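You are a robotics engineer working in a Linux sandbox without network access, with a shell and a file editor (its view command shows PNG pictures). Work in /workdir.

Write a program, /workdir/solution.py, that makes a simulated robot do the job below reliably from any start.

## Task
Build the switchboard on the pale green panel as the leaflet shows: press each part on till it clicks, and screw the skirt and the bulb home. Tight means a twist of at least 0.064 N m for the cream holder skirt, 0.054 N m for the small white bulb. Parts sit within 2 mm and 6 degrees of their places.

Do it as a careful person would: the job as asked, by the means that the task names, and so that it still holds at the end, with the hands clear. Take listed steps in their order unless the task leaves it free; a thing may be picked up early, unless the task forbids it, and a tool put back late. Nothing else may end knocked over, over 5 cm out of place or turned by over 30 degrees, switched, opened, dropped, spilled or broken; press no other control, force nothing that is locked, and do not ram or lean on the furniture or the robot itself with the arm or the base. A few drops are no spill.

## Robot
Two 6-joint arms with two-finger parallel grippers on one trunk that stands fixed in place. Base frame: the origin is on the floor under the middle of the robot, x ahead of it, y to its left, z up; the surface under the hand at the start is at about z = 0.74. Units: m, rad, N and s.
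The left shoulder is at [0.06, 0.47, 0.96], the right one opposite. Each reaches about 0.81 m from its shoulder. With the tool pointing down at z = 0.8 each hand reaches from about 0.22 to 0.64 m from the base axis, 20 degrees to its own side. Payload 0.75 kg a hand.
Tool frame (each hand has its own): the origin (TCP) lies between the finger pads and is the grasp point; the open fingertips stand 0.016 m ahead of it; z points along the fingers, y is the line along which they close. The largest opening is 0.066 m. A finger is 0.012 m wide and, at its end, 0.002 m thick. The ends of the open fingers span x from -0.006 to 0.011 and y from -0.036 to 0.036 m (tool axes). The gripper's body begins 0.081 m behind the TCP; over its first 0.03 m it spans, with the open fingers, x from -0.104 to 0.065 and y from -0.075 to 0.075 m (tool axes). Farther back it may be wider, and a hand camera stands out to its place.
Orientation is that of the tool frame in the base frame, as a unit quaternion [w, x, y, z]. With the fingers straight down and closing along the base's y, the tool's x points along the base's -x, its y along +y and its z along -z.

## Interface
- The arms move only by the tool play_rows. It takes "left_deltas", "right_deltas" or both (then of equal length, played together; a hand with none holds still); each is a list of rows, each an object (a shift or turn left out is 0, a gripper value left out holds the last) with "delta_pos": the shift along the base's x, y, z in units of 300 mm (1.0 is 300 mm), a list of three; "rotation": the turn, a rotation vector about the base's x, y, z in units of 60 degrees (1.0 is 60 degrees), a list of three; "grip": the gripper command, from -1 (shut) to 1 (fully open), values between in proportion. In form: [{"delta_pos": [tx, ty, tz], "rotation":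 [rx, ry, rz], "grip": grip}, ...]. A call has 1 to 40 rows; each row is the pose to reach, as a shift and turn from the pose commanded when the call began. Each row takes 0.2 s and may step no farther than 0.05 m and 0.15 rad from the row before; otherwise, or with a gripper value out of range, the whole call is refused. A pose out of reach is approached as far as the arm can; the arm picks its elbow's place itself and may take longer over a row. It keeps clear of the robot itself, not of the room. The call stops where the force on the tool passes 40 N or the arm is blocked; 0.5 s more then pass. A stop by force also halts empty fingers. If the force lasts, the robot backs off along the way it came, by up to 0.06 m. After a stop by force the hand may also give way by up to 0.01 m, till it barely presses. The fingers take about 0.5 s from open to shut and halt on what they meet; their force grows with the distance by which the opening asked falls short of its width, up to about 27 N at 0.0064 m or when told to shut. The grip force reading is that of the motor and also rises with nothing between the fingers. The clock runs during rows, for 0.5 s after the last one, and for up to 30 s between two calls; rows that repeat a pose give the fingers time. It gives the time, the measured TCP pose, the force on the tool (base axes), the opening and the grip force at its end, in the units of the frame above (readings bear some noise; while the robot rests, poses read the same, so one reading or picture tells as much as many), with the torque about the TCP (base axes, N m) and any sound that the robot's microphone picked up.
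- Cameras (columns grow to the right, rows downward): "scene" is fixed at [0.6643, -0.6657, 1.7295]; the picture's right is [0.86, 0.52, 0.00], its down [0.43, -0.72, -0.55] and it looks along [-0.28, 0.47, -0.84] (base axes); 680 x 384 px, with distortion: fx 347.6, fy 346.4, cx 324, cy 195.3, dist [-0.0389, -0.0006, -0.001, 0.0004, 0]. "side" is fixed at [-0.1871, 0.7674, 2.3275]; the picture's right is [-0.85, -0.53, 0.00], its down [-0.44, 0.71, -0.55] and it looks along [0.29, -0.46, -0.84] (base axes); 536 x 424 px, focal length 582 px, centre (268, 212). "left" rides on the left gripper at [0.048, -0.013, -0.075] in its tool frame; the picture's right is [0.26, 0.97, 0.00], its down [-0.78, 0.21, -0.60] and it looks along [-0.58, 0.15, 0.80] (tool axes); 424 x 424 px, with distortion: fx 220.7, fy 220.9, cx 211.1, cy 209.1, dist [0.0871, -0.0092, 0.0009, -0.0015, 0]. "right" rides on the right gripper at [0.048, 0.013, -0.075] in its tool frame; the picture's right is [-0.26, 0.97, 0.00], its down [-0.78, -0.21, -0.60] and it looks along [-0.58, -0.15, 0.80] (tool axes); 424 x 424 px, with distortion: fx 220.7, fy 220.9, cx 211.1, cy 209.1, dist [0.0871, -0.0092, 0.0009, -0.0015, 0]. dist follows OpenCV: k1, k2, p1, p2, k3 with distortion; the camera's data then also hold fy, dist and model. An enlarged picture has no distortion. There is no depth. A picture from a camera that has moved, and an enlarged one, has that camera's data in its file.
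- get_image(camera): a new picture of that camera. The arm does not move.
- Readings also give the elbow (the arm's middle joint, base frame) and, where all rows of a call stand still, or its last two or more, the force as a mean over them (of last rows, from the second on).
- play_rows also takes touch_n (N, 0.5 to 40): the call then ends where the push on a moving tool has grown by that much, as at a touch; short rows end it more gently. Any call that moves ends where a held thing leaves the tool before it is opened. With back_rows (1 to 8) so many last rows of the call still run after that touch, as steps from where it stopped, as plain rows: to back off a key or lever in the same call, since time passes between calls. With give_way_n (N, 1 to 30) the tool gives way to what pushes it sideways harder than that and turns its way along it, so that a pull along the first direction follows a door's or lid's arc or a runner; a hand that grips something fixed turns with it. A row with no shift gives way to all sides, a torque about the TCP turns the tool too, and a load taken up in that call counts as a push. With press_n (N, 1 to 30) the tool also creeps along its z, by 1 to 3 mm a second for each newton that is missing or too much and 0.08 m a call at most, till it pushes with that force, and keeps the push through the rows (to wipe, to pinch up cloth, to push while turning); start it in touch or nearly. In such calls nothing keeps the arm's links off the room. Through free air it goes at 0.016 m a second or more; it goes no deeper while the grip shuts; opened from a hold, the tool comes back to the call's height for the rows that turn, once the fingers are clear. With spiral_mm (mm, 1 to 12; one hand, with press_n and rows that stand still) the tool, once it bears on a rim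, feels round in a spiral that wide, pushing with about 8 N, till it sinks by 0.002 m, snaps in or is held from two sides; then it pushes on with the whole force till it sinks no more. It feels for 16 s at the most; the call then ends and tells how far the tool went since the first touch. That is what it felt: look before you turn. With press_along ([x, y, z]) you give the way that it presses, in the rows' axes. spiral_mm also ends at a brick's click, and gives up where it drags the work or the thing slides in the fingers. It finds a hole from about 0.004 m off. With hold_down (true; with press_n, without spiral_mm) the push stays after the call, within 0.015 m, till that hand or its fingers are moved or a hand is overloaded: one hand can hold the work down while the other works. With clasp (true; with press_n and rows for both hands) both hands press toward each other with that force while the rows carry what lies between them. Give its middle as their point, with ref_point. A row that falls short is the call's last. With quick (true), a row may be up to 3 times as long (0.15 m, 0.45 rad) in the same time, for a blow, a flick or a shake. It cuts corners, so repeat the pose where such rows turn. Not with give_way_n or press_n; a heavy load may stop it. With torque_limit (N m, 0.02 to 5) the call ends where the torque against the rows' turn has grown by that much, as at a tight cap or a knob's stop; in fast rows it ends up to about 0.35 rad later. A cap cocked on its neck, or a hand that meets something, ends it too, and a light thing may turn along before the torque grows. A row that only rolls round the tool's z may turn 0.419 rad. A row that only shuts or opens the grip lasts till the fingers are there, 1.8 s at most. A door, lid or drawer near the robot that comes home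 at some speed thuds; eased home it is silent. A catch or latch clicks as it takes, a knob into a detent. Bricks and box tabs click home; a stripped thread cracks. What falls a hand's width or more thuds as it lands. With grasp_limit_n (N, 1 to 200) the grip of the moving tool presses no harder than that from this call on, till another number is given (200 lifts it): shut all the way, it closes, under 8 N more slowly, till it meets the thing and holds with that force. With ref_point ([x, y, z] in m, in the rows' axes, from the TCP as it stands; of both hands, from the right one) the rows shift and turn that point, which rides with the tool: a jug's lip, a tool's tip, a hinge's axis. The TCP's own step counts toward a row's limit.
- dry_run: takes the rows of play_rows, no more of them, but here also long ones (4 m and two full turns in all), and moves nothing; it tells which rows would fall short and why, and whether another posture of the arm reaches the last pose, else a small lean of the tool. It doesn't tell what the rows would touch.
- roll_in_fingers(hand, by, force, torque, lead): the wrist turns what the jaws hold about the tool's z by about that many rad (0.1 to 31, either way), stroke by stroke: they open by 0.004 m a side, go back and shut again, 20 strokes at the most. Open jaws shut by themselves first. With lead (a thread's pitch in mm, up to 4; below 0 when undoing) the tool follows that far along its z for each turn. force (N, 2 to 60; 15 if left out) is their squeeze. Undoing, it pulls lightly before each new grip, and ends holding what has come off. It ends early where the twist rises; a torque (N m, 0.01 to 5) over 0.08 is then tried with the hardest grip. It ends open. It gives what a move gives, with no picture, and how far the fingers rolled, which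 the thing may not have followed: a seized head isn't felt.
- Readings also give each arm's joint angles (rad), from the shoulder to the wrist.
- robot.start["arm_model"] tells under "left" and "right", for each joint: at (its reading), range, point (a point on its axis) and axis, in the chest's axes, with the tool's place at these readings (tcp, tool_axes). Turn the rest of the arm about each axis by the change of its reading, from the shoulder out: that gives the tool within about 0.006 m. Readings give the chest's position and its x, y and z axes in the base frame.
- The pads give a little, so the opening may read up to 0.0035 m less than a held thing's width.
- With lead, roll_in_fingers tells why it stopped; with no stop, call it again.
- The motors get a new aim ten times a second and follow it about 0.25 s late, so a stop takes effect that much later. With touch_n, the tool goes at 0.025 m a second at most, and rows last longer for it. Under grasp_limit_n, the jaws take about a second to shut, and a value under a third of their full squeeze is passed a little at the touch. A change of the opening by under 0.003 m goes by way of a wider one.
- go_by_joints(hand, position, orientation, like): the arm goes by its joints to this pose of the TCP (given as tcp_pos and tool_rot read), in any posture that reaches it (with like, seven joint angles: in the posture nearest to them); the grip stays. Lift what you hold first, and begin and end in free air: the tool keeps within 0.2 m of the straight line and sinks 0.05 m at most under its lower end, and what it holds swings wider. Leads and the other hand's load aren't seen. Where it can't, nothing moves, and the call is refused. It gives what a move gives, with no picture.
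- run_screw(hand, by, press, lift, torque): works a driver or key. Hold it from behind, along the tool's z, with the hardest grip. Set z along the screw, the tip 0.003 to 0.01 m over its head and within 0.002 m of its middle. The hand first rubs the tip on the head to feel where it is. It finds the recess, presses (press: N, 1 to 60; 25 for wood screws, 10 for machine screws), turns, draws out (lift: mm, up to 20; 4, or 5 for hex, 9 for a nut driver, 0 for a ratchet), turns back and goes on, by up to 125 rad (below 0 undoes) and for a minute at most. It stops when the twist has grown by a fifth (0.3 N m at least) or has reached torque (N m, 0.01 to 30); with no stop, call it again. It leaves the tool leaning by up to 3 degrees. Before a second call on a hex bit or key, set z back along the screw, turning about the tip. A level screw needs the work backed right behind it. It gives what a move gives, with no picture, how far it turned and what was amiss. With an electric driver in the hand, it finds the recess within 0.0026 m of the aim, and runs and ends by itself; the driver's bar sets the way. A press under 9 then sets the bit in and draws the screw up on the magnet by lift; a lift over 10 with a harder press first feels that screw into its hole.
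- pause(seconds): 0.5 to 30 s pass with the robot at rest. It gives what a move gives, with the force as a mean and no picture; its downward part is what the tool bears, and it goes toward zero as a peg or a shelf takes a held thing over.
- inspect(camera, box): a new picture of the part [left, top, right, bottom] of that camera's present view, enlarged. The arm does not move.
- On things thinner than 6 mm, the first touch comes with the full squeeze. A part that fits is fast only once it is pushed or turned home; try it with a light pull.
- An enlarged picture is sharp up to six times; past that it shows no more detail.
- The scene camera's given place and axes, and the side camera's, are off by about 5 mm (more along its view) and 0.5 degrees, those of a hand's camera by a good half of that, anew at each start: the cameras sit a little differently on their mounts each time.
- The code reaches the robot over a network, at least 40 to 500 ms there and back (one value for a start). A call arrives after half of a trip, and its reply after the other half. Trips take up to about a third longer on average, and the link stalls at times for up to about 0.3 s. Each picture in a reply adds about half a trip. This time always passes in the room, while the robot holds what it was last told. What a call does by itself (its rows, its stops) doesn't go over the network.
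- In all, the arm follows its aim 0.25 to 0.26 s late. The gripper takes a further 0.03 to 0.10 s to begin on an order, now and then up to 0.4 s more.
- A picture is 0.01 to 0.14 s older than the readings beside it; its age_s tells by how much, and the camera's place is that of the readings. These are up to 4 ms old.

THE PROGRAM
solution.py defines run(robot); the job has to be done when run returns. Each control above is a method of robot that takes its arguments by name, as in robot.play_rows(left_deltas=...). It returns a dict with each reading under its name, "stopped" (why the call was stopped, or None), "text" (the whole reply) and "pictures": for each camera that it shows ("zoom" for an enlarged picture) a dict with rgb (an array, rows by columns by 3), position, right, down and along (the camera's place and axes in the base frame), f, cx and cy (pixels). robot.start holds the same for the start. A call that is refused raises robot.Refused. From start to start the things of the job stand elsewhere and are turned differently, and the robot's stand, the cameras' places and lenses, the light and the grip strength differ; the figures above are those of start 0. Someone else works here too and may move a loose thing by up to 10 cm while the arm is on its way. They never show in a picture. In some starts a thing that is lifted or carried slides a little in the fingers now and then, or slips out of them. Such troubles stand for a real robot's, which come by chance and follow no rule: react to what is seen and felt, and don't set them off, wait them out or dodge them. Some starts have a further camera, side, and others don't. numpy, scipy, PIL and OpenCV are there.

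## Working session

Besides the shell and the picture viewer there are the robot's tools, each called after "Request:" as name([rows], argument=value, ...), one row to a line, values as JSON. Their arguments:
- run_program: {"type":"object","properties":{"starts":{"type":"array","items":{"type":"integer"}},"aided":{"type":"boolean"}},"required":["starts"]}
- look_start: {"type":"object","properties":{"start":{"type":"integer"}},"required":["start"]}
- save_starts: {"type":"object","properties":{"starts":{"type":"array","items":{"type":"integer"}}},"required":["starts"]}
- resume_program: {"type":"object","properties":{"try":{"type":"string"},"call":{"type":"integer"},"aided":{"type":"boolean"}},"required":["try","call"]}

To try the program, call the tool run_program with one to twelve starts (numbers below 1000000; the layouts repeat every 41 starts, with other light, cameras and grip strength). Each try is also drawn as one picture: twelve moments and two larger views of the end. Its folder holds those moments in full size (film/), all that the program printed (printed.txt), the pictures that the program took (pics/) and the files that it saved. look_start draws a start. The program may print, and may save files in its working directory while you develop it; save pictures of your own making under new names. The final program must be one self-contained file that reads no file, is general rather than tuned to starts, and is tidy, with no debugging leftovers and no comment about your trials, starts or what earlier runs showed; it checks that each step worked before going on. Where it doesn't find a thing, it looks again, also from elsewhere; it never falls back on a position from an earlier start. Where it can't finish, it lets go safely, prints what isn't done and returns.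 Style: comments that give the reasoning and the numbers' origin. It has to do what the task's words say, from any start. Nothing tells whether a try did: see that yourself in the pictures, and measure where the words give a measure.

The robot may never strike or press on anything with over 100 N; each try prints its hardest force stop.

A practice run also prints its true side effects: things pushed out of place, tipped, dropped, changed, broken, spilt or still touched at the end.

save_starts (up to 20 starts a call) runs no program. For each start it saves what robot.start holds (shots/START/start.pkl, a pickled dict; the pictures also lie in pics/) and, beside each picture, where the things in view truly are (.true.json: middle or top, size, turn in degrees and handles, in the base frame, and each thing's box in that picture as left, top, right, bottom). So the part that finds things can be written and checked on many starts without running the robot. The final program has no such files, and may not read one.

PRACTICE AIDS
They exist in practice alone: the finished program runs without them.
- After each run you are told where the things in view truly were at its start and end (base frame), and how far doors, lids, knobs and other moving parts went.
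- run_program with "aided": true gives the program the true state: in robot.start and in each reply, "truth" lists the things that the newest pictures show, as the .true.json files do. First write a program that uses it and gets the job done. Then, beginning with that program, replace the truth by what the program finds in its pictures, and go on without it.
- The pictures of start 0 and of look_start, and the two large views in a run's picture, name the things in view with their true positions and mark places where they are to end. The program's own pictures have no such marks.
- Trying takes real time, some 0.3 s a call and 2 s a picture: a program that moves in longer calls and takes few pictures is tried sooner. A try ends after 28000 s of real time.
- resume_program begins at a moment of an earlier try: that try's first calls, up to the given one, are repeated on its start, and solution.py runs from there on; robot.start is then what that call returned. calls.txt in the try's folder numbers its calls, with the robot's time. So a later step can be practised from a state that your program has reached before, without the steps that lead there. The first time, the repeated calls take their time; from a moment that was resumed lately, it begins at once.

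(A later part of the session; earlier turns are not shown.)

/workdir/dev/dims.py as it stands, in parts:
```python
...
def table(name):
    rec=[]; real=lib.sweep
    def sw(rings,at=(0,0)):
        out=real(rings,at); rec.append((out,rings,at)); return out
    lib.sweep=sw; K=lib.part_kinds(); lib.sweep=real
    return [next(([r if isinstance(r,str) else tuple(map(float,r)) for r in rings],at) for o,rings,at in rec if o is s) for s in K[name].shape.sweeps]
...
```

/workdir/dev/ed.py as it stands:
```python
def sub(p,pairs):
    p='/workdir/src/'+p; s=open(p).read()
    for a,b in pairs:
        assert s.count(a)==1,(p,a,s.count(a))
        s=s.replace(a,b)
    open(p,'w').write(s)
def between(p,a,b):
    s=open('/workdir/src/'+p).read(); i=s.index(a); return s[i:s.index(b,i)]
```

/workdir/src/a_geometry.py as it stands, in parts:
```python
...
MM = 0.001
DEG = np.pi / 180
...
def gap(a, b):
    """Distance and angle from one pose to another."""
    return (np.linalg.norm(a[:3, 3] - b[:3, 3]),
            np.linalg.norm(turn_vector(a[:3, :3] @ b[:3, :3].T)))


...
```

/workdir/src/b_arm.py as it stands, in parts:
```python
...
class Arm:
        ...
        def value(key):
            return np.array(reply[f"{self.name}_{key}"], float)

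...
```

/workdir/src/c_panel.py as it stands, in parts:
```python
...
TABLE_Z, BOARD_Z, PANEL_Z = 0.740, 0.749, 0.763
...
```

```bash
cd /workdir && python3 dev/lint.py; head -30 src/a_geometry.py; grep -n "TABLE_Z" src/*.py; grep -n "self.torque\|self.squeeze\|\.torque\b\|\.squeeze\b" src/*.py dev/*.py | head -20; sed -n 390,402p solution.py; wc -l src/*.py; cat build.py
```

```text
unused attr torque 232
unused attr squeeze 233
unused global TABLE_Z
2670 lines; over 120: [398]
321             # a move shows only the edge it has run along.
659         marks = np.where(front_a != front_b, 1.0, self.edge_marks * front_a)
754     """The parts' shapes, as fitted to close pictures of them. x runs along the long side."""
984                 heights = np.where(over, np.maximum(heights, high[2]), heights)
990                 heights = np.where(over, np.maximum(heights, place[2] + top), heights)
1021     light = off[..., 0] / np.where(off[..., 0] < 0, spread[0], spread[1])
1027     logs = np.log(cv2.resize(view.rgb.astype(np.float32), None, fx=0.5, fy=0.5,
1274         light = cv2.GaussianBlur(np.log(view.rgb.astype(np.float32) + 14), (0, 0), 1.1)
1296     run = unit(view.project(points + 1e-4 * ways)[0] - pixels)
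1297     normal = np.c_[-run[:, 1], run[:, 0]]
1310     # An edge counts by its slope (0.015 a pixel is thrice the grain) and if it runs the right way.
1426     costs[ids] += np.where(body > 4 * MM, 3 * (1 - body / (16 * MM)) ** 2, np.inf)
1431         costs[which] += np.where(tips > 0.8 * MM, 4 * (1 - tips / (5 * MM)) ** 2, np.inf)
2253         # The tips' end runs from x = -2 to 7 mm; under a leaning hand its lower corner bears.
2380             costs = np.where(np.abs(q - np.roll(q, 1, 0)).max(-1) < 3 * NOTCH, costs, np.inf)
2654 def run(robot):
import collections
import contextlib
import copy
import itertools

import cv2
import numpy as np
from scipy.optimize import least_squares
from scipy.spatial.transform import Rotation

MM = 0.001
DEG = np.pi / 180
UP = np.array([0.0, 0.0, 1.0])


# ---------------------------------------------------------------------------------------------
# Poses and pictures
# ---------------------------------------------------------------------------------------------

def spin(axis, angle):
    """Turn about the x (0), y (1) or z (2) axis; `angle` may be an array."""
    angle = np.asarray(angle, float)
    i, j = (axis + 1) % 3, (axis + 2) % 3
    m = np.zeros(angle.shape + (3, 3))
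    m[..., axis, axis] = 1
    m[..., i, i] = m[..., j, j] = np.cos(angle)
    m[..., j, i] = np.sin(angle)
    m[..., i, j] = -m[..., j, i]
    return m

src/c_panel.py:13:TABLE_Z, BOARD_Z, PANEL_Z = 0.740, 0.749, 0.763
src/b_arm.py:105:        self.force, self.torque = value("ft_force"), value("wrist_torque")
src/b_arm.py:106:        self.width, self.squeeze = float(value("width")), float(value("finger_force"))
src/k_screw.py:69:        start, t0 = arm.pose, arm.torque[2]  #DEV
src/k_screw.py:72:        log('   stroke h %.1f turned %.0f dz %.1f tw %.2f>%.2f w %.1f sq %.1f' % (height * 1e3, turned / DEG, (arm.pose - start)[2, 3] * 1e3, t0, arm.torque[2], arm.width * 1e3, arm.squeeze), arm.force, 'push', push, 'loose', self.loose_catches, 'STOP' if stopped else '')  #DEV
dev/harness.py:71:    print(ST['calls'],a.side,int(sys._getframe(2).f_code.co_name=='press'),*np.round(np.r_[a.aim,a.read,a.force,a.torque,a.width,a.squeeze],5),file=TRACE,flush=True)
dev/lib.py:232:        self.force, self.torque = value("ft_force"), value("wrist_torque")
dev/lib.py:233:        self.width, self.squeeze = float(value("width")), float(value("finger_force"))
dev/m_ins.py:10:    log(name,'share %.2f'%sh,(carry(new,K.shape.middle[None])-carry(held,K.shape.middle[None]))*1e3,turn_vector(new[:3,:3]@held[:3,:3].T)/DEG,'w %.1f'%(a.width*1e3),a.squeeze); return new
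dev/m_ins.py:25:        a.play([a.aim]*2,[-1,-1]); held=inverse(a.pose)@pose; log('closed',a.width,a.squeeze,a.force,extra(a.reply))
dev/m_latch.py:10:        if VAR=='B': arm.open_to(0,grasp_limit_n=9); log('   soft',arm.squeeze)
dev/m_latch.py:38:                log('     T %.2f'%T,arm.torque,turn_vector(arm.pose[:3,:3]@(seat@g)[:3,:3].T)/DEG)
dev/m_screw.py:23:            a.open_to(0,grasp_limit_n=12); z0=a.pose[2,3]; log(' stroke',stroke,'w %.1f'%(a.width*1e3),a.squeeze,a.torque,a.force)
dev/m_screw.py:26:                log('   %4.0f'%(total/DEG),'z %.1f'%((a.pose[2,3]-T0[2,3])*1e3),(a.pose-at(angs[-1]))[:2,3]*1e3,'lag6 %.2f'%((a.aim[5]-a.read[5])/DEG),'lag4 %.2f'%((a.aim[3]-a.read[3])/DEG),a.torque,a.force,'%.1f'%(a.width*1e3),extra(a.reply))
dev/m_screw.py:27:                if abs(a.torque[2])>.3 or 'crack' in a.reply['text']: done=True; break
dev/m_screw2.py:20:                arm.follow(arm.joints_for(seat@frame(spin(2,-np.linspace(turned,0,9)))@grasp)); log('   free',arm.torque@arm.pose[:3,2])
dev/m_stiff.py:13:            L.append((a.aim.copy(),a.read.copy(),a.force,a.torque,a.lag.copy()))
dev/m_stiff.py:14:            print('%.0f'%(z*1e3),(a.pose[:3,3]-T[:3,3])*1e3,(a.aim-a.read)/DEG,a.force,a.torque,st or '')
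            if not -0.3 * DEG < step[1] < 0.03 * DEG:
                break
        self.follow([self.q + step], free=free)

    def settle(self, goal, point=np.zeros(3), within=0.7 * MM, tries=4):
        """Work off what friction left of the way, to `within` on the level and 1.5 mm in height."""
        for _ in range(tries):
            left = self.astray(goal, point)
            if np.linalg.norm(left[:2]) < within and -3 * MM < left[2] < 1.5 * MM and gap(self.pose, goal)[1] < 1.2 * DEG:
                break
            self.steer(goal, point)
        return np.linalg.norm(self.astray(goal, point))

   125 src/a_geometry.py
   316 src/b_arm.py
   100 src/c_panel.py
   158 src/d_shapes.py
   110 src/d_table.py
   179 src/e_room.py
   267 src/f_find.py
    90 src/f_fit.py
   311 src/g_plan.py
   205 src/h_work.py
   197 src/i_sight.py
   284 src/j_hands.py
   109 src/k_screw.py
   228 src/l_job.py
  2679 total
import glob,sys,re
src=''.join(open(f).read().rstrip('\n')+'\n\n\n' for f in sorted(glob.glob('/workdir/src/*.py'))).rstrip('\n')+'\n'
clean=''.join(l for l in src.splitlines(True) if not l.rstrip().endswith('#DEV'))
open('/workdir/dev/lib.py','w').write(clean)
if len(sys.argv)>1: src+='\n\n'+open('/workdir/dev/harness.py').read()+''.join('\n\n'+open(f).read() for f in sys.argv[1:])
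else: src=clean
open('/workdir/solution.py','w').write(src); compile(src,'solution.py','exec')
```

```bash
cd /workdir && cat src/a_geometry.py src/c_panel.py; sed -n 95,115p src/b_arm.py
```

```text
import collections
import contextlib
import copy
import itertools

import cv2
import numpy as np
from scipy.optimize import least_squares
from scipy.spatial.transform import Rotation

MM = 0.001
DEG = np.pi / 180
UP = np.array([0.0, 0.0, 1.0])


# ---------------------------------------------------------------------------------------------
# Poses and pictures
# ---------------------------------------------------------------------------------------------

def spin(axis, angle):
    """Turn about the x (0), y (1) or z (2) axis; `angle` may be an array."""
    angle = np.asarray(angle, float)
    i, j = (axis + 1) % 3, (axis + 2) % 3
    m = np.zeros(angle.shape + (3, 3))
    m[..., axis, axis] = 1
    m[..., i, i] = m[..., j, j] = np.cos(angle)
    m[..., j, i] = np.sin(angle)
    m[..., i, j] = -m[..., j, i]
    return m


def turn(vector):
    return Rotation.from_rotvec(vector).as_matrix()


def turn_vector(matrix):
    return Rotation.from_matrix(matrix).as_rotvec()


def frame(rotation=np.eye(3), position=(0, 0, 0)):
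    """4 x 4 pose; both arguments may carry leading array axes."""
    rotation, position = np.asarray(rotation, float), np.asarray(position, float)
    t = np.zeros(np.broadcast_shapes(rotation.shape[:-2], position.shape[:-1]) + (4, 4))
    t[..., :3, :3], t[..., :3, 3], t[..., 3, 3] = rotation, position, 1
    return t


def inverse(t):
    back = np.swapaxes(t[..., :3, :3], -1, -2)
    return frame(back, -(back @ t[..., :3, 3:])[..., 0])


def carry(t, points):
    """Points (n x 3) taken through one pose or through a stack of poses."""
    return np.asarray(points, float) @ np.swapaxes(t[..., :3, :3], -1, -2) + t[..., None, :3, 3]


def carry_faces(t, faces):
    return carry(t, faces.reshape(-1, 3)).reshape(-1, 4, 3)


def shifted(t, offset):
    return frame(t[..., :3, :3], t[..., :3, 3] + offset)


def unit(v):
    v = np.asarray(v, float)
    return v / np.maximum(np.linalg.norm(v, axis=-1, keepdims=True), 1e-12)


def angle_between(a, b):
    return np.arccos(np.clip(np.sum(unit(a) * unit(b), -1), -1, 1))


def gap(a, b):
    """Distance and angle from one pose to another."""
    return (np.linalg.norm(a[:3, 3] - b[:3, 3]),
            np.linalg.norm(turn_vector(a[:3, :3] @ b[:3, :3].T)))


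def blend(a, b, share):
    rotation = turn(share * turn_vector(b[:3, :3] @ a[:3, :3].T)) @ a[:3, :3]
    return frame(rotation, a[:3, 3] + share * (b[:3, 3] - a[:3, 3]))


def camera_pose(picture):
    u, _, vt = np.linalg.svd(np.array([picture[k] for k in ("right", "down", "along")]).T)
    return frame(u @ vt, picture["position"])


class View:
    """An enlarged picture (these have no distortion) with the pose of its camera."""

    def __init__(self, picture, pose):
        self.rgb = np.asarray(picture["rgb"])
        self.f = float(picture["f"])
        self.centre = np.array([picture["cx"], picture["cy"]], float)
        self.size = np.array(self.rgb.shape[1::-1])
        self.pose = pose

    @property
    def eye(self):
        return self.pose[:3, 3]

    def project(self, points):
        """Pixels and depths of points in the base frame."""
        c = (points - self.eye) @ self.pose[:3, :3]
        depth = np.maximum(c[..., 2], 1e-4)
        return c[..., :2] * (self.f / depth)[..., None] + self.centre, depth

    def contains(self, pixels, margin=0):
        return ((pixels >= margin) & (pixels <= self.size - 1 - margin)).all(-1)

    def shows(self, points):
        """Whether all the points are in the picture, and none is behind a finger."""
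        return self.contains(self.project(points)[0], 4).all() and not hidden(points, self.eye, self.screens).any()

    def rays(self, pixels):
        flat = (np.asarray(pixels, float) - self.centre) / self.f
        return np.concatenate([flat, np.ones_like(flat[..., :1])], -1) @ self.pose[:3, :3].T

    def on_level(self, pixels, z):
        """Where the pixels' rays meet the level plane at height z."""
        rays = self.rays(pixels)
        return self.eye + rays * ((z - self.eye[2]) / np.minimum(rays[..., 2], -1e-6))[..., None]
# ---------------------------------------------------------------------------------------------
# The panel, and the calibration of the arms on it
# ---------------------------------------------------------------------------------------------

# Panel frame: origin on the top face at the first switch's seat, x away from the robot, y to
# its left. Each seat has a dark dot in its middle; their places come from a bundle adjustment
# of close pictures.
SEATS = {"switch 1": (0, 0), "switch 2": (0, -38), "switch 3": (0, -76), "regulator": (-6, -129),
         "outlet base": (-6, -198), "bush 1": (-45, -19), "bush 2": (-45, -59),
         "breaker": (78, -4), "white base": (78, -52), "brown base": (78, -96),
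         "lamp body": (85, -131), "holder": (78, -190)}
DOTS = np.array([(x, y, 0) for x, y in SEATS.values()]) * MM
TABLE_Z, BOARD_Z, PANEL_Z = 0.740, 0.749, 0.763


def find_dots(view):
    """Sub-pixel middles of the dark, elliptic spots that lie on pale green."""
    rgb = view.rgb.astype(np.float32)
    green = cv2.GaussianBlur(rgb[..., 1], (0, 0), 0.6)
    around = cv2.morphologyEx(green, cv2.MORPH_CLOSE, np.ones((31, 31), np.uint8))
    dark = (green < 0.62 * around).astype(np.uint8)
    count, labels, stats, _ = cv2.connectedComponentsWithStats(dark, connectivity=4)
    found = []
    for k in range(1, count):
        x, y, w, h, area = stats[k]
        if not 10 <= area <= 800 or not view.contains(np.array([[x, y], [x + w, y + h]]), 3).all():
            continue
        window = np.s_[y - 3:y + h + 3, x - 3:x + w + 3]
        spot = (labels[window] == k).astype(np.uint8)
        spread = np.linalg.eigvalsh(np.cov(np.nonzero(spot)) + np.eye(2) / 12)
        if area < 0.93 * 4 * np.pi * np.sqrt(spread.prod()) or spread[1] > 7 * spread[0]:
            continue
        grown = cv2.dilate(spot, np.ones((3, 3), np.uint8))
        ring = cv2.dilate(grown, np.ones((3, 3), np.uint8)) > grown
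        red_ring, green_ring, _ = rgb[window][ring].mean(0)
        bright, deep = 0.9 * np.median(green[window][ring]), 1.1 * np.median(green[window][spot > 0])
        if green_ring < 0.97 * red_ring or bright <= deep:
            continue
        weight = np.clip((bright - green[window]) / (bright - deep), 0, 1) * grown
        rows, columns = np.mgrid[window]
        found.append(np.array([(columns * weight).sum(), (rows * weight).sum()]) / weight.sum())
    return np.array(found).reshape(-1, 2)


def match_dots(view):
    """Which dots the view shows, and at which pixels; None for fewer than six."""
    pixels = find_dots(view)
    if len(pixels) < 6:
        return None
    # An uncalibrated camera sees the panel's plane shifted and a little skewed: try each pair
    # of a spot and a dot as the anchor, then let an affine map take up the skew.
    seen, best = view.on_level(pixels, PANEL_Z)[:, :2], None
    padded = np.c_[seen, np.ones(len(seen))]
    for spot, dot, yaw in itertools.product(seen, DOTS[:, :2], (0, -0.15, 0.15)):
        guess = (seen - spot) @ spin(2, yaw)[:2, :2] + dot
        for tolerance in (9 * MM, 8 * MM, 4 * MM, 2.5 * MM):
            distance = np.linalg.norm(guess[:, None] - DOTS[:, :2], axis=2)
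            near, ids = distance.min(1) < tolerance, distance.argmin(1)
            if near.sum() < 5:
                break
            affine = np.linalg.lstsq(padded[near], DOTS[ids[near], :2], rcond=None)[0]
            guess = padded @ affine
        else:
            plain = np.abs(np.linalg.svd(affine[:2])[1] - 1).max() < 0.2
            if plain and len(set(ids[near])) == near.sum() > (len(best[0]) if best else 5):
                best = ids[near], pixels[near]
    return best


def calibrate(sightings):
    """Fit the arms' errors and the panel's pose to sightings (arm, view, dot ids, pixels).

    Joint offsets, the camera's seat on the hand and a small tilt of each arm's foot explain
    the pictures to about 0.3 mm. Gives the panel's pose and the misfit that remains.
    """
    arms = list({id(s[0]): s[0] for s in sightings}.values())
    origin = np.mean([(v.on_level(px, PANEL_Z) - DOTS[ids]).mean(0) for _, v, ids, px in sightings], 0)
    # Expected sizes of the errors, from the robot's description: joints, mount, foot.
    scale = np.r_[[0.035] * 6, [0.003] * 3, [0.005] * 3, [0.01] * 2, [0.002] * 3]

    def apply(x):
        for arm, errors in zip(arms, x[3:].reshape(len(arms), -1) * scale):
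            arm.offsets = errors[:6]
            arm.mount = frame(turn(errors[9:12]), errors[6:9]) @ arm.given_mount
            tilt = turn([*errors[12:14], 0])
            arm.base = frame(tilt, arm.shoulder - tilt @ arm.shoulder + errors[14:])
        return frame(spin(2, 0.1 * x[2]), origin + [0.05 * x[0], 0.05 * x[1], 0])

    def misfit(x):
        dots, parts = carry(apply(x), DOTS), []
        for arm, view, ids, pixels in sightings:
            view.tool = arm.pose_at(view.read + arm.offsets)
            view.pose = view.tool @ arm.mount
            projected, depth = view.project(dots[ids])
            parts.append(((projected - pixels) * depth[:, None] / view.f).ravel())
        return np.concatenate(parts)

    fit = least_squares(lambda x: np.r_[misfit(x) / (0.5 * MM), x],
                        np.zeros(3 + len(arms) * len(scale)), loss="soft_l1", f_scale=2)
    return apply(fit.x), 1.5 * np.median(np.abs(misfit(fit.x)))
        self.lag = LAG.copy()

    def note(self, reply):
        """Take over the readings of a reply."""
        def value(key):
            return np.array(reply[f"{self.name}_{key}"], float)

        rotation = Rotation.from_quat(np.roll(value("tool_rot"), -1)).as_matrix()
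        self.read_pose = frame(rotation, value("tcp_pos"))
        self.read = backward(self.read_pose, self.shoulder)
        self.force, self.torque = value("ft_force"), value("wrist_torque")
        self.width, self.squeeze = float(value("width")), float(value("finger_force"))
        self.reply = reply
        self.listen(reply)

    def listen(self, reply):
        """A catch snaps as it takes, and pops as it lets go."""
        heard = " ".join(line for line in reply["text"].splitlines() if line.startswith("heard"))
        self.snaps += heard.count("snap")
        self.pops += heard.count("pop")
```

```bash
cd /workdir && cat src/d_shapes.py src/d_table.py src/e_room.py
```

```text
# ---------------------------------------------------------------------------------------------
# Shapes
# ---------------------------------------------------------------------------------------------

def loft(loops):
    """The flat faces (band, face, 4, 3) between loops of corners that are given in mm."""
    low, high = np.array(loops[:-1]) * MM, np.array(loops[1:]) * MM
    return np.stack([low, np.roll(low, -1, 1), np.roll(high, -1, 1), high], 2)


def sweep(rings, at=(0, 0)):
    """Flat faces through a list of rings, from the middle of the underside to that of the top.

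    A ring is (radius, z) or (half length, half width, z) in mm. A word among them names the
    colour of the faces that follow. Gives corners (band, face, 4, 3), colours and roundness.
    """
    loops, colours, rounded = [], [], False
    for ring in rings:
        if isinstance(ring, str):
            colour = ring
            continue
        rounded = len(ring) == 2
        angles = np.arange(24) * np.pi / 12
        outline = (np.c_[np.cos(angles), np.sin(angles)] * 1.004 if rounded
                   else np.array([(1, 1), (-1, 1), (-1, -1), (1, -1)]))
        loops.append(np.c_[outline * np.maximum(ring[:-1], 1e-3) + at, np.full(len(outline), ring[-1])])
        colours.append(colour)
    return loft(loops), colours[1:], rounded


def face_normals(faces):
    """Normals as long as the faces' areas."""
    return np.cross(faces[..., 2, :] - faces[..., 0, :], faces[..., 3, :] - faces[..., 1, :]) / 2


def hidden(points, eye, faces, slack=0.6 * MM):
    """Which points lie behind one of the faces, as seen from the eye."""
    corners, normals = faces - eye, face_normals(faces)
    level = (corners[:, 0] * normals).sum(1)
    corners, normals, level = corners[level < 0], normals[level < 0], level[level < 0]
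    rays = (points - eye) - slack * unit(points - eye)
    behind = rays @ normals.T < level
    for k in range(4):
        behind &= rays @ np.cross(corners[:, k], corners[:, k - 1]).T >= 0
    return behind.any(1)


def spread_directions(count):
    k = np.arange(count) + 0.5
    z, angle = 1 - 2 * k / count, k * np.pi * (3 - 5 ** 0.5)
    return np.c_[np.sqrt(1 - z * z) * np.cos(angle), np.sqrt(1 - z * z) * np.sin(angle), z]


DIRECTIONS = spread_directions(160)


class Shape:
    """A part's surface, sampled along its edges and over its faces. z is up when it is seated."""

    def __init__(self, *sweeps):
        self.rounded = sweeps[0][2]
        self.faces = np.vstack([s[0].reshape(-1, 4, 3) for s in sweeps])
        self.corners = np.unique(self.faces.reshape(-1, 3), axis=0)
        self.low, self.high = self.corners.min(0), self.corners.max(0)
        self.middle = (self.low + self.high) / 2
        self.radius = np.linalg.norm(self.corners - self.middle, axis=1).max()
        self.sweeps = sweeps
        self.sample_edges()

    def sample_edges(self):
        edges = []
        for faces, colours, rounded in self.sweeps:
            normals = unit(face_normals(faces))
            for band, k in np.ndindex(faces.shape[:2]):
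                a, b, _, d = faces[band, k]
                here, beside, below = normals[band, k], normals[band, k - 1], normals[max(band - 1, 0), k]
                # How plainly an edge shows when the faces on both sides are seen: fully where
                # the colour changes, faintly at a crease, not at all on a smooth bend.
                painted = band == 0 or colours[band] != colours[band - 1]
                edges.append((a, b, here, below, 1.0 if painted else 0.4 * (here @ below < 0.85)))
                edges.append((a, d, here, beside, 0.4 * (not rounded and here @ beside < 0.85)))
        samples = []
        for a, b, *rest in edges:
            length = np.linalg.norm(b - a)
            count = int(length / (2.2 * MM) + 0.8)
            samples += [(a + (b - a) * (k + 0.5) / count, unit(b - a), length / count, *rest)
                        for k in range(count)]
        (self.edge_points, self.edge_ways, self.edge_lengths, self.normals_a, self.normals_b,
         self.edge_marks) = map(np.array, zip(*samples))

    def sample_faces(self, count=220):
        """Spots of equal area, and how large each of them looks from each of the DIRECTIONS."""
        colours = np.concatenate([np.repeat(s[1], s[0].shape[1]) for s in self.sweeps])
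        normals = face_normals(self.faces)
        areas = np.linalg.norm(normals, axis=1)
        k = np.arange(count) + 0.5
        place = np.interp(k / count * areas.sum(), np.r_[0, np.cumsum(areas)], np.arange(len(areas) + 1))
        which, u, v = place.astype(int), place[:, None] % 1, (k[:, None] * 0.618034) % 1
        a, b, c, d = np.moveaxis(self.faces[which], 1, 0)
        # Faces narrow toward one side, so the way across is warped to keep the spots even.
        near, far = (np.linalg.norm(e, axis=1, keepdims=True) for e in (b - a, c - d))
        v = v * (near + far) / (near + np.sqrt(near ** 2 + v * (far ** 2 - near ** 2)))
        self.spots = (a + (b - a) * u) * (1 - v) + (d + (c - d) * u) * v
        self.spot_normals, self.spot_colours = unit(normals[which]), colours[which]
        self.spot_sizes = np.array([
            np.maximum(self.spot_normals @ way, 0) * ~hidden(self.spots, way, self.faces, 0.05 * MM)
            for way in DIRECTIONS]) * areas.sum() / count

    def outline(self, eye):
        """The edge samples that show from an eye in the shape's frame, and how plainly."""
        rays = eye - self.edge_points
        front_a, front_b = (rays * self.normals_a).sum(1) > 0, (rays * self.normals_b).sum(1) > 0
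        marks = np.where(front_a != front_b, 1.0, self.edge_marks * front_a)
        ids = np.flatnonzero(marks)
        lifted = self.edge_points[ids] + 0.1 * MM * (self.normals_a[ids] + self.normals_b[ids])
        ids = ids[~hidden(lifted, eye, self.faces)]
        return ids, marks[ids]


class Solid:
    """A box, or an upright cylinder, in the base frame."""

    def __init__(self, pose, low, high, rounded=False):
        low, high = np.array(low, float), np.array(high, float)
        self.pose = pose @ frame(position=(low + high) / 2)
        self.half, self.rounded = (high - low) / 2, rounded

    def distance(self, points):
        """Signed distance of each point from the surface."""
        local = np.abs(self.pose[:3, :3].T @ (points - self.pose[:3, 3]).reshape(-1, 3).T)
        if self.rounded:
            beyond = np.array([np.hypot(local[0], local[1]) - self.half[0], local[2] - self.half[2]])
        else:
            beyond = local - self.half[:, None]
        distances = np.sqrt((np.maximum(beyond, 0) ** 2).sum(0)) + np.minimum(beyond.max(0), 0)
        return distances.reshape(points.shape[:-1])


def finger_section(z):
    """A finger's edges in x and its inner and outer face beyond half the opening, in mm.

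    Measured in the other hand's pictures: the fingers are wedges, and their inner faces lean
    so that the tips meet first.
    """
    heights = [-77, -60, -49, -34, 16]
    return (np.interp(z, heights, [-22, -25, -29, -22, -2.5]),
            np.interp(z, heights, [22, 25, 28, 18, 7.5]),
            np.interp(z, heights, [6, 6, 5, 4, 0]), np.interp(z, heights, [28, 28, 27, 25, 1.5]))


def finger_faces(opening, margin=1.5):
    """Both fingers in the tool frame, grown by a margin in mm, as faces that hide things."""
    loops = []
    for z in (-60, -49, -34, 16 + margin):
        left, right, inner, outer = np.array(finger_section(z)) + margin * np.array([-1, 1, -1, 1])
        loops.append([(right, outer, z), (left, outer, z), (left, inner, z), (right, inner, z)])
    one = loft(loops).reshape(-1, 4, 3) + [0, opening / 2, 0]
    return np.vstack([one, one[:, ::-1] * [1, -1, 1]])
# ---------------------------------------------------------------------------------------------
# The parts
# ---------------------------------------------------------------------------------------------

def screw(x, y, z, radius):
    return sweep(["brass", (radius, z + 0.3), (0, z + 0.5)], (x, y))


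def plate(colour, x, y, z, *half):
    return sweep([colour, (*half, z + 0.1), (*np.zeros(len(half)), z + 0.11)], (x, y))


class Kind:
    """A sort of part.

    `folds` tells how many turns about z leave it the same, `bands` (half length, half width,
    from z, to z; the best first) where the fingers hold it, `blocks` what takes up room, and
    `tilts` the angles by which it may lie tipped over sideways. All lengths in mm.
    """

    def __init__(self, sweeps, folds, bands, blocks, tilts=(90,)):
        self.shape = Shape(*sweeps)
        self.shape.sample_faces()
        self.colour = sweeps[0][1][1]
        self.turns = frame(spin(2, np.arange(folds) * 2 * np.pi / folds))
        self.bands, self.blocks = np.atleast_2d(bands) * MM, np.array(blocks) * MM
        self.rests = [np.eye(3)] + [spin(0, tilt * DEG) for tilt in tilts]

    def solids(self, pose):
        return [Solid(pose, (-x, -y, low), (x, y, high), self.shape.rounded)
                for x, y, low, high in self.blocks]


def fuse_base(colour):
    return Kind([sweep([colour, (0, 0, 0), (24.9, 11.4, 0), (26.9, 13.4, 2), (26.9, 13.4, 19),
                        (22.9, 9.3, 19), (20.9, 7.3, 17), (20.9, 7.3, 8), (0, 0, 8)]),
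                 screw(24.9, 0, 19, 1.8), screw(-24.9, 0, 19, 1.8)],
                2, (26.9, 13.4, 2, 19), [(26.9, 13.4, 0, 19)], (90, 180))


def fuse_carrier(colour):
    return Kind([sweep([colour, (0, 0, 0), (18.6, 5, 0), (20.6, 7, 2), (20.6, 7, 11), (21.9, 11.4, 11.01),
                        (21.9, 11.4, 24), (19.9, 9.4, 26), (0, 0, 26)])],
                2, (21.9, 11.4, 11, 24), [(20.6, 7, 0, 11), (21.9, 11.4, 11, 26)], (90, 64, 180))


def part_kinds():
    """The parts' shapes, as fitted to close pictures of them. x runs along the long side."""
    sides = (1, -1)
    return {
        "breaker": Kind(
            [sweep(["black", (0, 0, 0), (27.8, 13.8, 0), (29.8, 15.8, 2), (29.8, 15.8, 25.4),
                    (28.3, 14.3, 26.8), (12.9, 12.9, 26.8), (12.9, 12.9, 33), (10.9, 10.9, 35),
                    (3.7, 7.9, 35), "red", (3.7, 7.9, 41.4), (2.7, 6.7, 43), (0, 0, 43)]),
             *(screw(22 * a, 7 * b, 26.8, 2.6) for a in sides for b in sides)],
            2, (29.8, 15.8, 2, 25), [(29.8, 15.8, 0, 27), (13, 13, 27, 43)]),
        "white base": fuse_base("white"), "brown base": fuse_base("brown"),
        "white carrier": fuse_carrier("white"), "brown carrier": fuse_carrier("brown"),
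        "switch": Kind(
            [sweep(["cream", (0, 0, 0), (20.2, 10.1, 0), (21.8, 11.9, 1.8), (21.8, 11.9, 17.3),
                    (20.2, 10.1, 19), (12.8, 6.9, 19), "blue", (12.8, 6.9, 22), (10.9, 4.9, 24), (0, 0, 24)])],
            2, (21.8, 11.9, 2, 17), [(21.8, 11.9, 0, 19), (13, 7, 19, 24)]),
        "bush": Kind(
            [sweep(["black", (3.5, 8.5), (3.5, 0), (5.55, 0), (6.88, 1.5), (6.88, 16), (5.9, 17), (3.5, 17),
                    (3.5, 8.5)])],
            24, (6.8, 6.8, 2, 16), [(7, 7, 0, 17)], (90, 180)),
        "regulator": Kind(
            [sweep(["grey", (0, 0, 0), (20.8, 20.8, 0), (22.8, 22.8, 2), (22.8, 22.8, 22.2),
                    (21.6, 21.6, 23.6), (0, 0, 23.6)]),
             sweep(["steel", (3, 23.6), (3, 32), (1, 34), (0, 34)])],
            4, (22.8, 22.8, 2, 22), [(22.8, 22.8, 0, 24), (3, 3, 24, 34)]),
        "lamp body": Kind(
            [sweep(["black", (0, 0), (7, 0), (8.8, 1.8), (8.8, 17), (5.6, 17),
                    "steel", (5.6, 23), (3.8, 25), (0, 25)])],
            24, (8.9, 8.9, 2, 16.5), [(8.9, 8.9, 0, 17), (5.6, 5.6, 17, 25)]),
        "knob": Kind(
            [sweep(["black", (0, 10), (3.2, 10), (3.2, 2), (5.2, 0), (12.3, 0), (12.3, 13.7), (10.5, 16.2),
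                    (7.5, 16.2), "steel", (0, 16.2)])],
            24, (12.3, 12.3, 0, 14), [(12.3, 12.3, 0, 16)], (90, 180)),
        "lens": Kind(
            [sweep(["red", (0, 8), (5.8, 8), (5.8, 2), (7.8, 0), (8.85, 0), (8.85, 12.7), (8.2, 14.4),
                    (6.5, 15.8), (3.5, 16.7), (0, 17)])],
            24, (9, 9, 0, 13), [(9, 9, 0, 17)], (90, 120, 180)),
        "holder": Kind(
            [sweep(["white", (0, 0), (25, 0), (27, 2), (27, 14), (13.8, 14), "brass", (15.7, 16), (15.7, 38.2),
                    (15.4, 38.2), (13.6, 36.1), (13.6, 16), "black", (4, 16), "brass", (0, 16)])],
            24, [(15.7, 15.7, 18, 36), (27, 27, 5, 14)],
            [(27, 27, 0, 14), (15.7, 15.7, 14, 38.2)], (113, 180)),
        "outlet base": Kind(
            [sweep(["black", (0, 0, 0), (19.9, 19.9, 0), (21.8, 21.8, 1.9), (21.8, 21.8, 13),
                    (17.8, 17.8, 13), (17.8, 17.8, 18), (15.8, 15.8, 20), (0, 0, 20)]),
             *(plate("brass", 0, 9 * s, 20, 5, 3) for s in sides),
             *(screw(11 * s, 0, 20, 2.5) for s in sides)],
            2, (21.8, 21.8, 2, 13), [(21.8, 21.8, 0, 13), (17.8, 17.8, 13, 20)], (90, 180)),
        "skirt": Kind(
            [sweep(["cream", (18.5, 0), (22.8, 0), (20.9, 24.1), (20, 25), (16.5, 25), (16.5, 2), (18.5, 0)])],
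            24, (22, 22, 5, 20), [(22.4, 22.4, 0, 25)], (94, 180)),
        "cover": Kind(
            [sweep(["white", (0, 0, 7), (18, 18, 7), (18, 18, 2), (20, 20, 0), (21.9, 21.9, 0),
                    (21.9, 21.9, 10.4), (20.4, 20.4, 12), (0, 0, 12)]),
             *(plate("black", 0, 6.4 * s, 12, 4, 1) for s in sides),
             *(plate("black", 0, 9.4 * s, 12, 2.6) for s in sides)],
            2, (21.9, 21.9, 0, 10.5), [(21.9, 21.9, 0, 12)], (90, 180)),
        "bulb": Kind(
            [sweep(["steel", (0, 0), (10, 0), (12.8, 2.1), (12.8, 20.6), "white", (14.7, 27.3), (20.1, 41.3),
                    (22.1, 47.9), (22.4, 54.9), (20.2, 62.1), (15.4, 68.5), (8.6, 72.8), (0, 74.6)])],
            24, (22.5, 22.5, 46, 54.5),
            [(13, 13, 0, 22), (15.4, 15.4, 22, 29), (18, 18, 29, 36), (22.5, 22.5, 36, 64), (18, 18, 64, 74.6)],
            (79,)),
    }
# ---------------------------------------------------------------------------------------------
# Clearances
# ---------------------------------------------------------------------------------------------

def box_points(low, high, spacing):
    """Points on the faces of a box."""
    axes = [np.linspace(a, b, int(np.ceil((b - a) / spacing)) + 1) for a, b in zip(low, high)]
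    points = np.stack(np.meshgrid(*axes, indexing="ij"), -1).reshape(-1, 3)
    return points[((points == low) | (points == high)).any(1)]


def finger_points():
    points = []
    for z in (16, 13, 10, 7, 4, 0, -4, -8, -13, -18, -24, -30, -37, -45, -53, -64):
        left, right, inner, outer = finger_section(z)
        for x in np.linspace(left, right, 3 if z > -10 else 5):
            points += [(x, inner, z), (x, outer, z)]
    return np.array(points) * MM


FINGER = finger_points()
# Rail, motor, the camera housings on either side, and the wrist (tool frame, mm).
HAND_BODY = np.vstack([box_points(low, high, 16) for low, high in (
    ((-22, -75, -100), (22, 75, -77)), ((-39, -25, -135), (29, 25, -85)),
    ((-105, -23, -135), (-58, 23, -91)), ((36, -25, -94), (61, 25, -70)),
    ((-40, -40, -200), (40, 40, -168)))]) * MM


def fingers_at(opening):
    one = FINGER + [0, opening / 2, 0]
    return np.vstack([one, one * [1, -1, 1]])


def hand_at(opening):
    return np.vstack([fingers_at(opening), HAND_BODY])


def clearance(poses, points, solids, enough=0.03):
    """For each pose, the least distance of the points that it carries from the solids."""
    poses = np.asarray(poses).reshape(-1, 4, 4)
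    least = np.full(len(poses), float(enough))
    if not len(poses):
        return least
    # Points are taken in small bunches, and only bunches near a solid are looked at closely.
    _, bunch = np.unique(np.floor(points / 0.045), axis=0, return_inverse=True)
    members = [points[bunch.ravel() == k] for k in range(bunch.max() + 1)]
    middles = np.array([m.mean(0) for m in members])
    radii = np.array([np.linalg.norm(m - c, axis=1).max() for m, c in zip(members, middles)])
    placed = carry(poses, middles)
    for solid in solids:
        near = solid.distance(placed) - radii < least[:, None]
        for k in np.flatnonzero(near.any(0)):
            which = np.flatnonzero(near[:, k])
            closest = solid.distance(carry(poses[which], members[k])).min(1)
            least[which] = np.minimum(least[which], closest)
    return least


def aimed_poses(arm, target, distances, rng, count=2500, widest=55 * DEG):
    """Joint angles from which the hand's camera sees the target just beyond the fingertips.

    Also gives the tool poses and the lines of sight.
    """
    azimuth, slant = rng.uniform(-np.pi, np.pi, count), widest * rng.uniform(0, 1, count)
    sight_turn = spin(2, azimuth) @ spin(1, -slant) @ spin(2, rng.uniform(-np.pi, np.pi, count))
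    # This line of sight, 12 degrees from the fingers' own direction, is free of them.
    rotation = sight_turn @ DOWNWARD @ spin(1, 12 * DEG)
    sight = -sight_turn[..., 2]
    eye = target - sight * rng.uniform(*distances, (count, 1))
    tools = frame(rotation, eye - rotation @ arm.mount[:3, 3])
    q = arm.joints_for(tools)
    good = (arm.room(q) > 0.02) & (np.abs(q[:, 3]) < 1.4)
    return q[good], tools[good], sight[good]


# What stands fixed round the panel: corners in its frame (mm), from pictures laid on that frame.
FIXTURES = {"table": ((-900, -1200, -200), (900, 1200, -23)),
            "board": ((-95, -524, -40), (195, 316, -14)),
            "corner blocks": ((-72, -243, -30), (131, 36, -1)),
            "panel": ((-62, -233, -30), (121, 26, 0)),
            "rims": ((-55, -223, 0), (111, 15, 4.2)),
            "nest 1": ((16, 141, -20), (69, 167, -8)),
            "nest 2": ((16, 208, -20), (69, 234, -8)),
            "cup": ((123, -409, -20), (161, -371, 4.5))}
TABLE_CORNERS = np.array([(-172, -700), (420, 495)]) * MM
# The robot's stand and the arms' feet, grown by the room that the robot itself keeps from them.
STAND = [Solid(np.eye(4), (-0.4, -0.8, 0), (0.19, 0.8, 0.835)),
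         Solid(np.eye(4), (-0.09, 0.32, 0), (0.21, 0.62, 0.86), True),
         Solid(np.eye(4), (-0.09, -0.62, 0), (0.21, -0.32, 0.86), True)]
# The leaflet is an A3 sheet that leans back by 30 degrees behind the board, turned a little.
LEAFLET = Shape(sweep(["white", (0, 0, 0), (0.6, 210, 0), (0.6, 210, 297), (0, 0, 297)]))
# What it hides, with 3 mm to spare and with the prop behind it.
LEAFLET_BLOCK = loft([[(back, 214, z), (-3, 214, z), (-3, -214, z), (back, -214, z)]
                      for back, z in ((0, -4), (150, 85), (2, 301))]).reshape(-1, 4, 3)


def leaflet_pose(panel, yaw=0.0, aside=0.0):
    return panel @ frame(spin(2, yaw) @ spin(1, 30 * DEG), (0.247, aside - 0.1, -0.019))


class Thing:
    """A part that has been seen."""

    def __init__(self, name, kind, pose, quality=1.0):
        self.name, self.kind, self.pose, self.quality = name, kind, pose, quality
        self.examined = self.seated = self.clicked = self.tight = False

    @property
    def middle(self):
        return carry(self.pose, self.kind.shape.middle[None])[0]

    @property
    def corners(self):
        return carry(self.pose, self.kind.shape.corners)


class Room:
    """All that is known to stand on the table."""

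    def __init__(self, panel):
        # The board may slide. What lies on the table is counted from where the panel stood at first.
        self.panel, self.table, self.things = panel, panel, []
        # Until it has been measured, the leaflet may be this much nearer or farther to a side.
        self.leaflet, self.leaflet_doubt = leaflet_pose(panel), np.array([25, 45, 0]) * MM
        # Until the parts have been found, the room up to the top of a standing bulb is taboo.
        self.unseen = [Solid(np.eye(4), (0, -1, 0), (1, 1, BOARD_Z + 85 * MM))]

    def fixtures(self):
        return {name: Solid(self.panel, np.array(low) * MM, np.array(high) * MM, name == "cup")
                for name, (low, high) in FIXTURES.items()}

    def loose(self):
        return [thing for thing in self.things if not thing.seated]

    def is_covered(self, thing):
        """Whether another part sits on this one."""
        offsets = [(other.pose - thing.pose)[:3, 3] for other in self.things if other.seated]
        return any(np.hypot(x, y) < 5 * MM < z for x, y, z in offsets)

    def move_panel(self, motion, point, share=1.0):
        """Shift the board and what is on it, on the level, by a share of a motion seen at a point."""
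        rotation = spin(2, share * turn_vector(motion[:3, :3])[2])
        shift = share * (carry(motion, point[None])[0] - point) * [1, 1, 0]
        level = frame(rotation, point + shift - rotation @ point)
        for thing in self.things:
            if self.floor(thing.middle) > BOARD_Z - 4 * MM:
                thing.pose = level @ thing.pose
        self.panel = level @ self.panel

    def solids(self, arm, without=None):
        """What this arm has to keep clear of, the other arm's parking place included."""
        ys = sorted(-arm.side * np.array([0.4, 0.8]))
        return (list(self.fixtures().values()) + STAND + self.unseen
                + [Solid(np.eye(4), (-0.1, ys[0], 0.93), (0.44, ys[1], 1.5)),
                   Solid(self.leaflet, (-0.001, -0.212, -0.01) - self.leaflet_doubt,
                         (0.1, 0.212, 0.3) + self.leaflet_doubt)]
                + [s for t in self.things if t is not without for s in t.kind.solids(t.pose)])

    def floor(self, points):
        """The height of what bears a part above each of the points."""
        local = (points - self.panel[:3, 3]) @ self.panel[:3, :3] / MM
        heights = np.full(points.shape[:-1], -np.inf)
        for name, (low, high) in FIXTURES.items():
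            over = ((local[..., :2] > low[:2]) & (local[..., :2] < high[:2])).all(-1)
            if name in ("table", "board", "panel"):
                heights = np.where(over, np.maximum(heights, high[2]), heights)
        # A part that has missed its seat may lie on those that are in theirs.
        for thing in self.things * bool(heights.max() == 0):
            place = (thing.pose - self.panel)[:3, 3] @ self.panel[:3, :3] / MM
            for x, y, _, top in thing.kind.blocks / MM if thing.seated else ():
                over = (np.abs(local - place)[..., :2] < (x, y)).all(-1)
                heights = np.where(over, np.maximum(heights, place[2] + top), heights)
        return self.panel[2, 3] + heights * MM

    def screens(self, without=None):
        """The faces of the leaflet and of the seated parts, which hide what is behind them."""
        return np.vstack([carry_faces(self.leaflet, LEAFLET_BLOCK)]
                         + [carry_faces(t.pose, t.kind.shape.faces) for t in self.things
                            if t.seated and t is not without])
```

```bash
cd /workdir && cat > /tmp/e1.py <<'EOF'
exec(open('/workdir/dev/ed.py').read())
sub('c_panel.py',[("TABLE_Z, BOARD_Z, PANEL_Z = 0.740, 0.749, 0.763","# Tops of the board and of the panel on it, 9 and 23 mm above the table.\nBOARD_Z, PANEL_Z = 0.749, 0.763")])
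sub('b_arm.py',[('''        self.force, self.torque = value("ft_force"), value("wrist_torque")
        self.width, self.squeeze = float(value("width")), float(value("finger_force"))
''','''        self.force, self.width = value("ft_force"), float(value("width"))
        self.torque, self.squeeze = value("wrist_torque"), float(value("finger_force"))  #DEV
'''),
('''            if np.linalg.norm(left[:2]) < within and -3 * MM < left[2] < 1.5 * MM and gap(self.pose, goal)[1] < 1.2 * DEG:
''','''            there = np.linalg.norm(left[:2]) < within and -3 * MM < left[2] < 1.5 * MM
            if there and gap(self.pose, goal)[1] < 1.2 * DEG:
''')])
sub('a_geometry.py',[('import collections\n','''"""Build the switchboard: seat nineteen parts on the panel, in the order of the leaflet.

The arms read millimetres and degrees off, so they are first calibrated on the dots of the
panel. Then the parts are found by their colours and outlines. Each one is picked up, turned
upright if need be, seen again in the fingers, and steered into its seat by the hand's camera.
It is pressed till its catch is heard; the skirt and the bulb are turned till the twist rises.
Every step is checked, and a part that has slipped or was moved is looked for and taken again.
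"""
import collections
''')])
EOF
python3 /tmp/e1.py && python3 build.py && python3 dev/lint.py | head -3; grep -n -i "start \|trial\|run \b\|debug\|log(" solution.py | head -30; tail -30 solution.py
```

```text
2679 lines; over 120: []
328             # a move shows only the edge it has run along.
668         marks = np.where(front_a != front_b, 1.0, self.edge_marks * front_a)
150:# which only start the running estimate in Arm.
220:        start = robot.start
328:            # a move shows only the edge it has run along.
334:        """Joint angles from start to goal, a row apart."""
335:        fine = start + np.linspace(0, 1, 9)[:, None] * (goal - start)
339:        return [start + (goal - start) * (k + 1) / count for k in range(count)]
1036:    logs = np.log(cv2.resize(view.rgb.astype(np.float32), None, fx=0.5, fy=0.5,
1283:        light = cv2.GaussianBlur(np.log(view.rgb.astype(np.float32) + 14), (0, 0), 1.1)
1932:    for start in starts:
2370:        """Lower the part onto the start of its thread."""
2434:        # Five turns leave room for finding the start of the longer thread, which has three.
            try:
                if self.hold and self.hold.filled and not self.hold.thing.seated:
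                    self.hold.failures += PATIENCE
                    self.lift_clear(self.hold)
                    self.set_down(self.hold, self.planner.placing(self.hold)[0])
                if arm and arm.pose[2, 3] < PANEL_Z + 0.1:
                    self.let_go(arm)
                if arm:
                    self.travel(arm, self.parked(arm))
                return
            except self.setbacks as error:
                print(f"In getting clear: {error}.")


def run(robot):
    job = Job(robot)
    try:
        job.prepare()
        # The leaflet's order is binding, so the work ends at a step that can't be done.
        for step in STEPS:
            job.do_step(step)
    except job.setbacks as error:
        print(f"Stopped: {error}.")
    job.stand_clear()
    for step in job.steps:
        print(f"Not done: {step.part} at the seat of the {step.seat}.")
    for seat in job.doubts:
        print(f"Not sure: a catch at or near the {seat} may not be holding.")
    if not job.steps and not job.doubts:
        print("The switchboard is built: every catch has clicked, and the skirt and the bulb are tight.")
```

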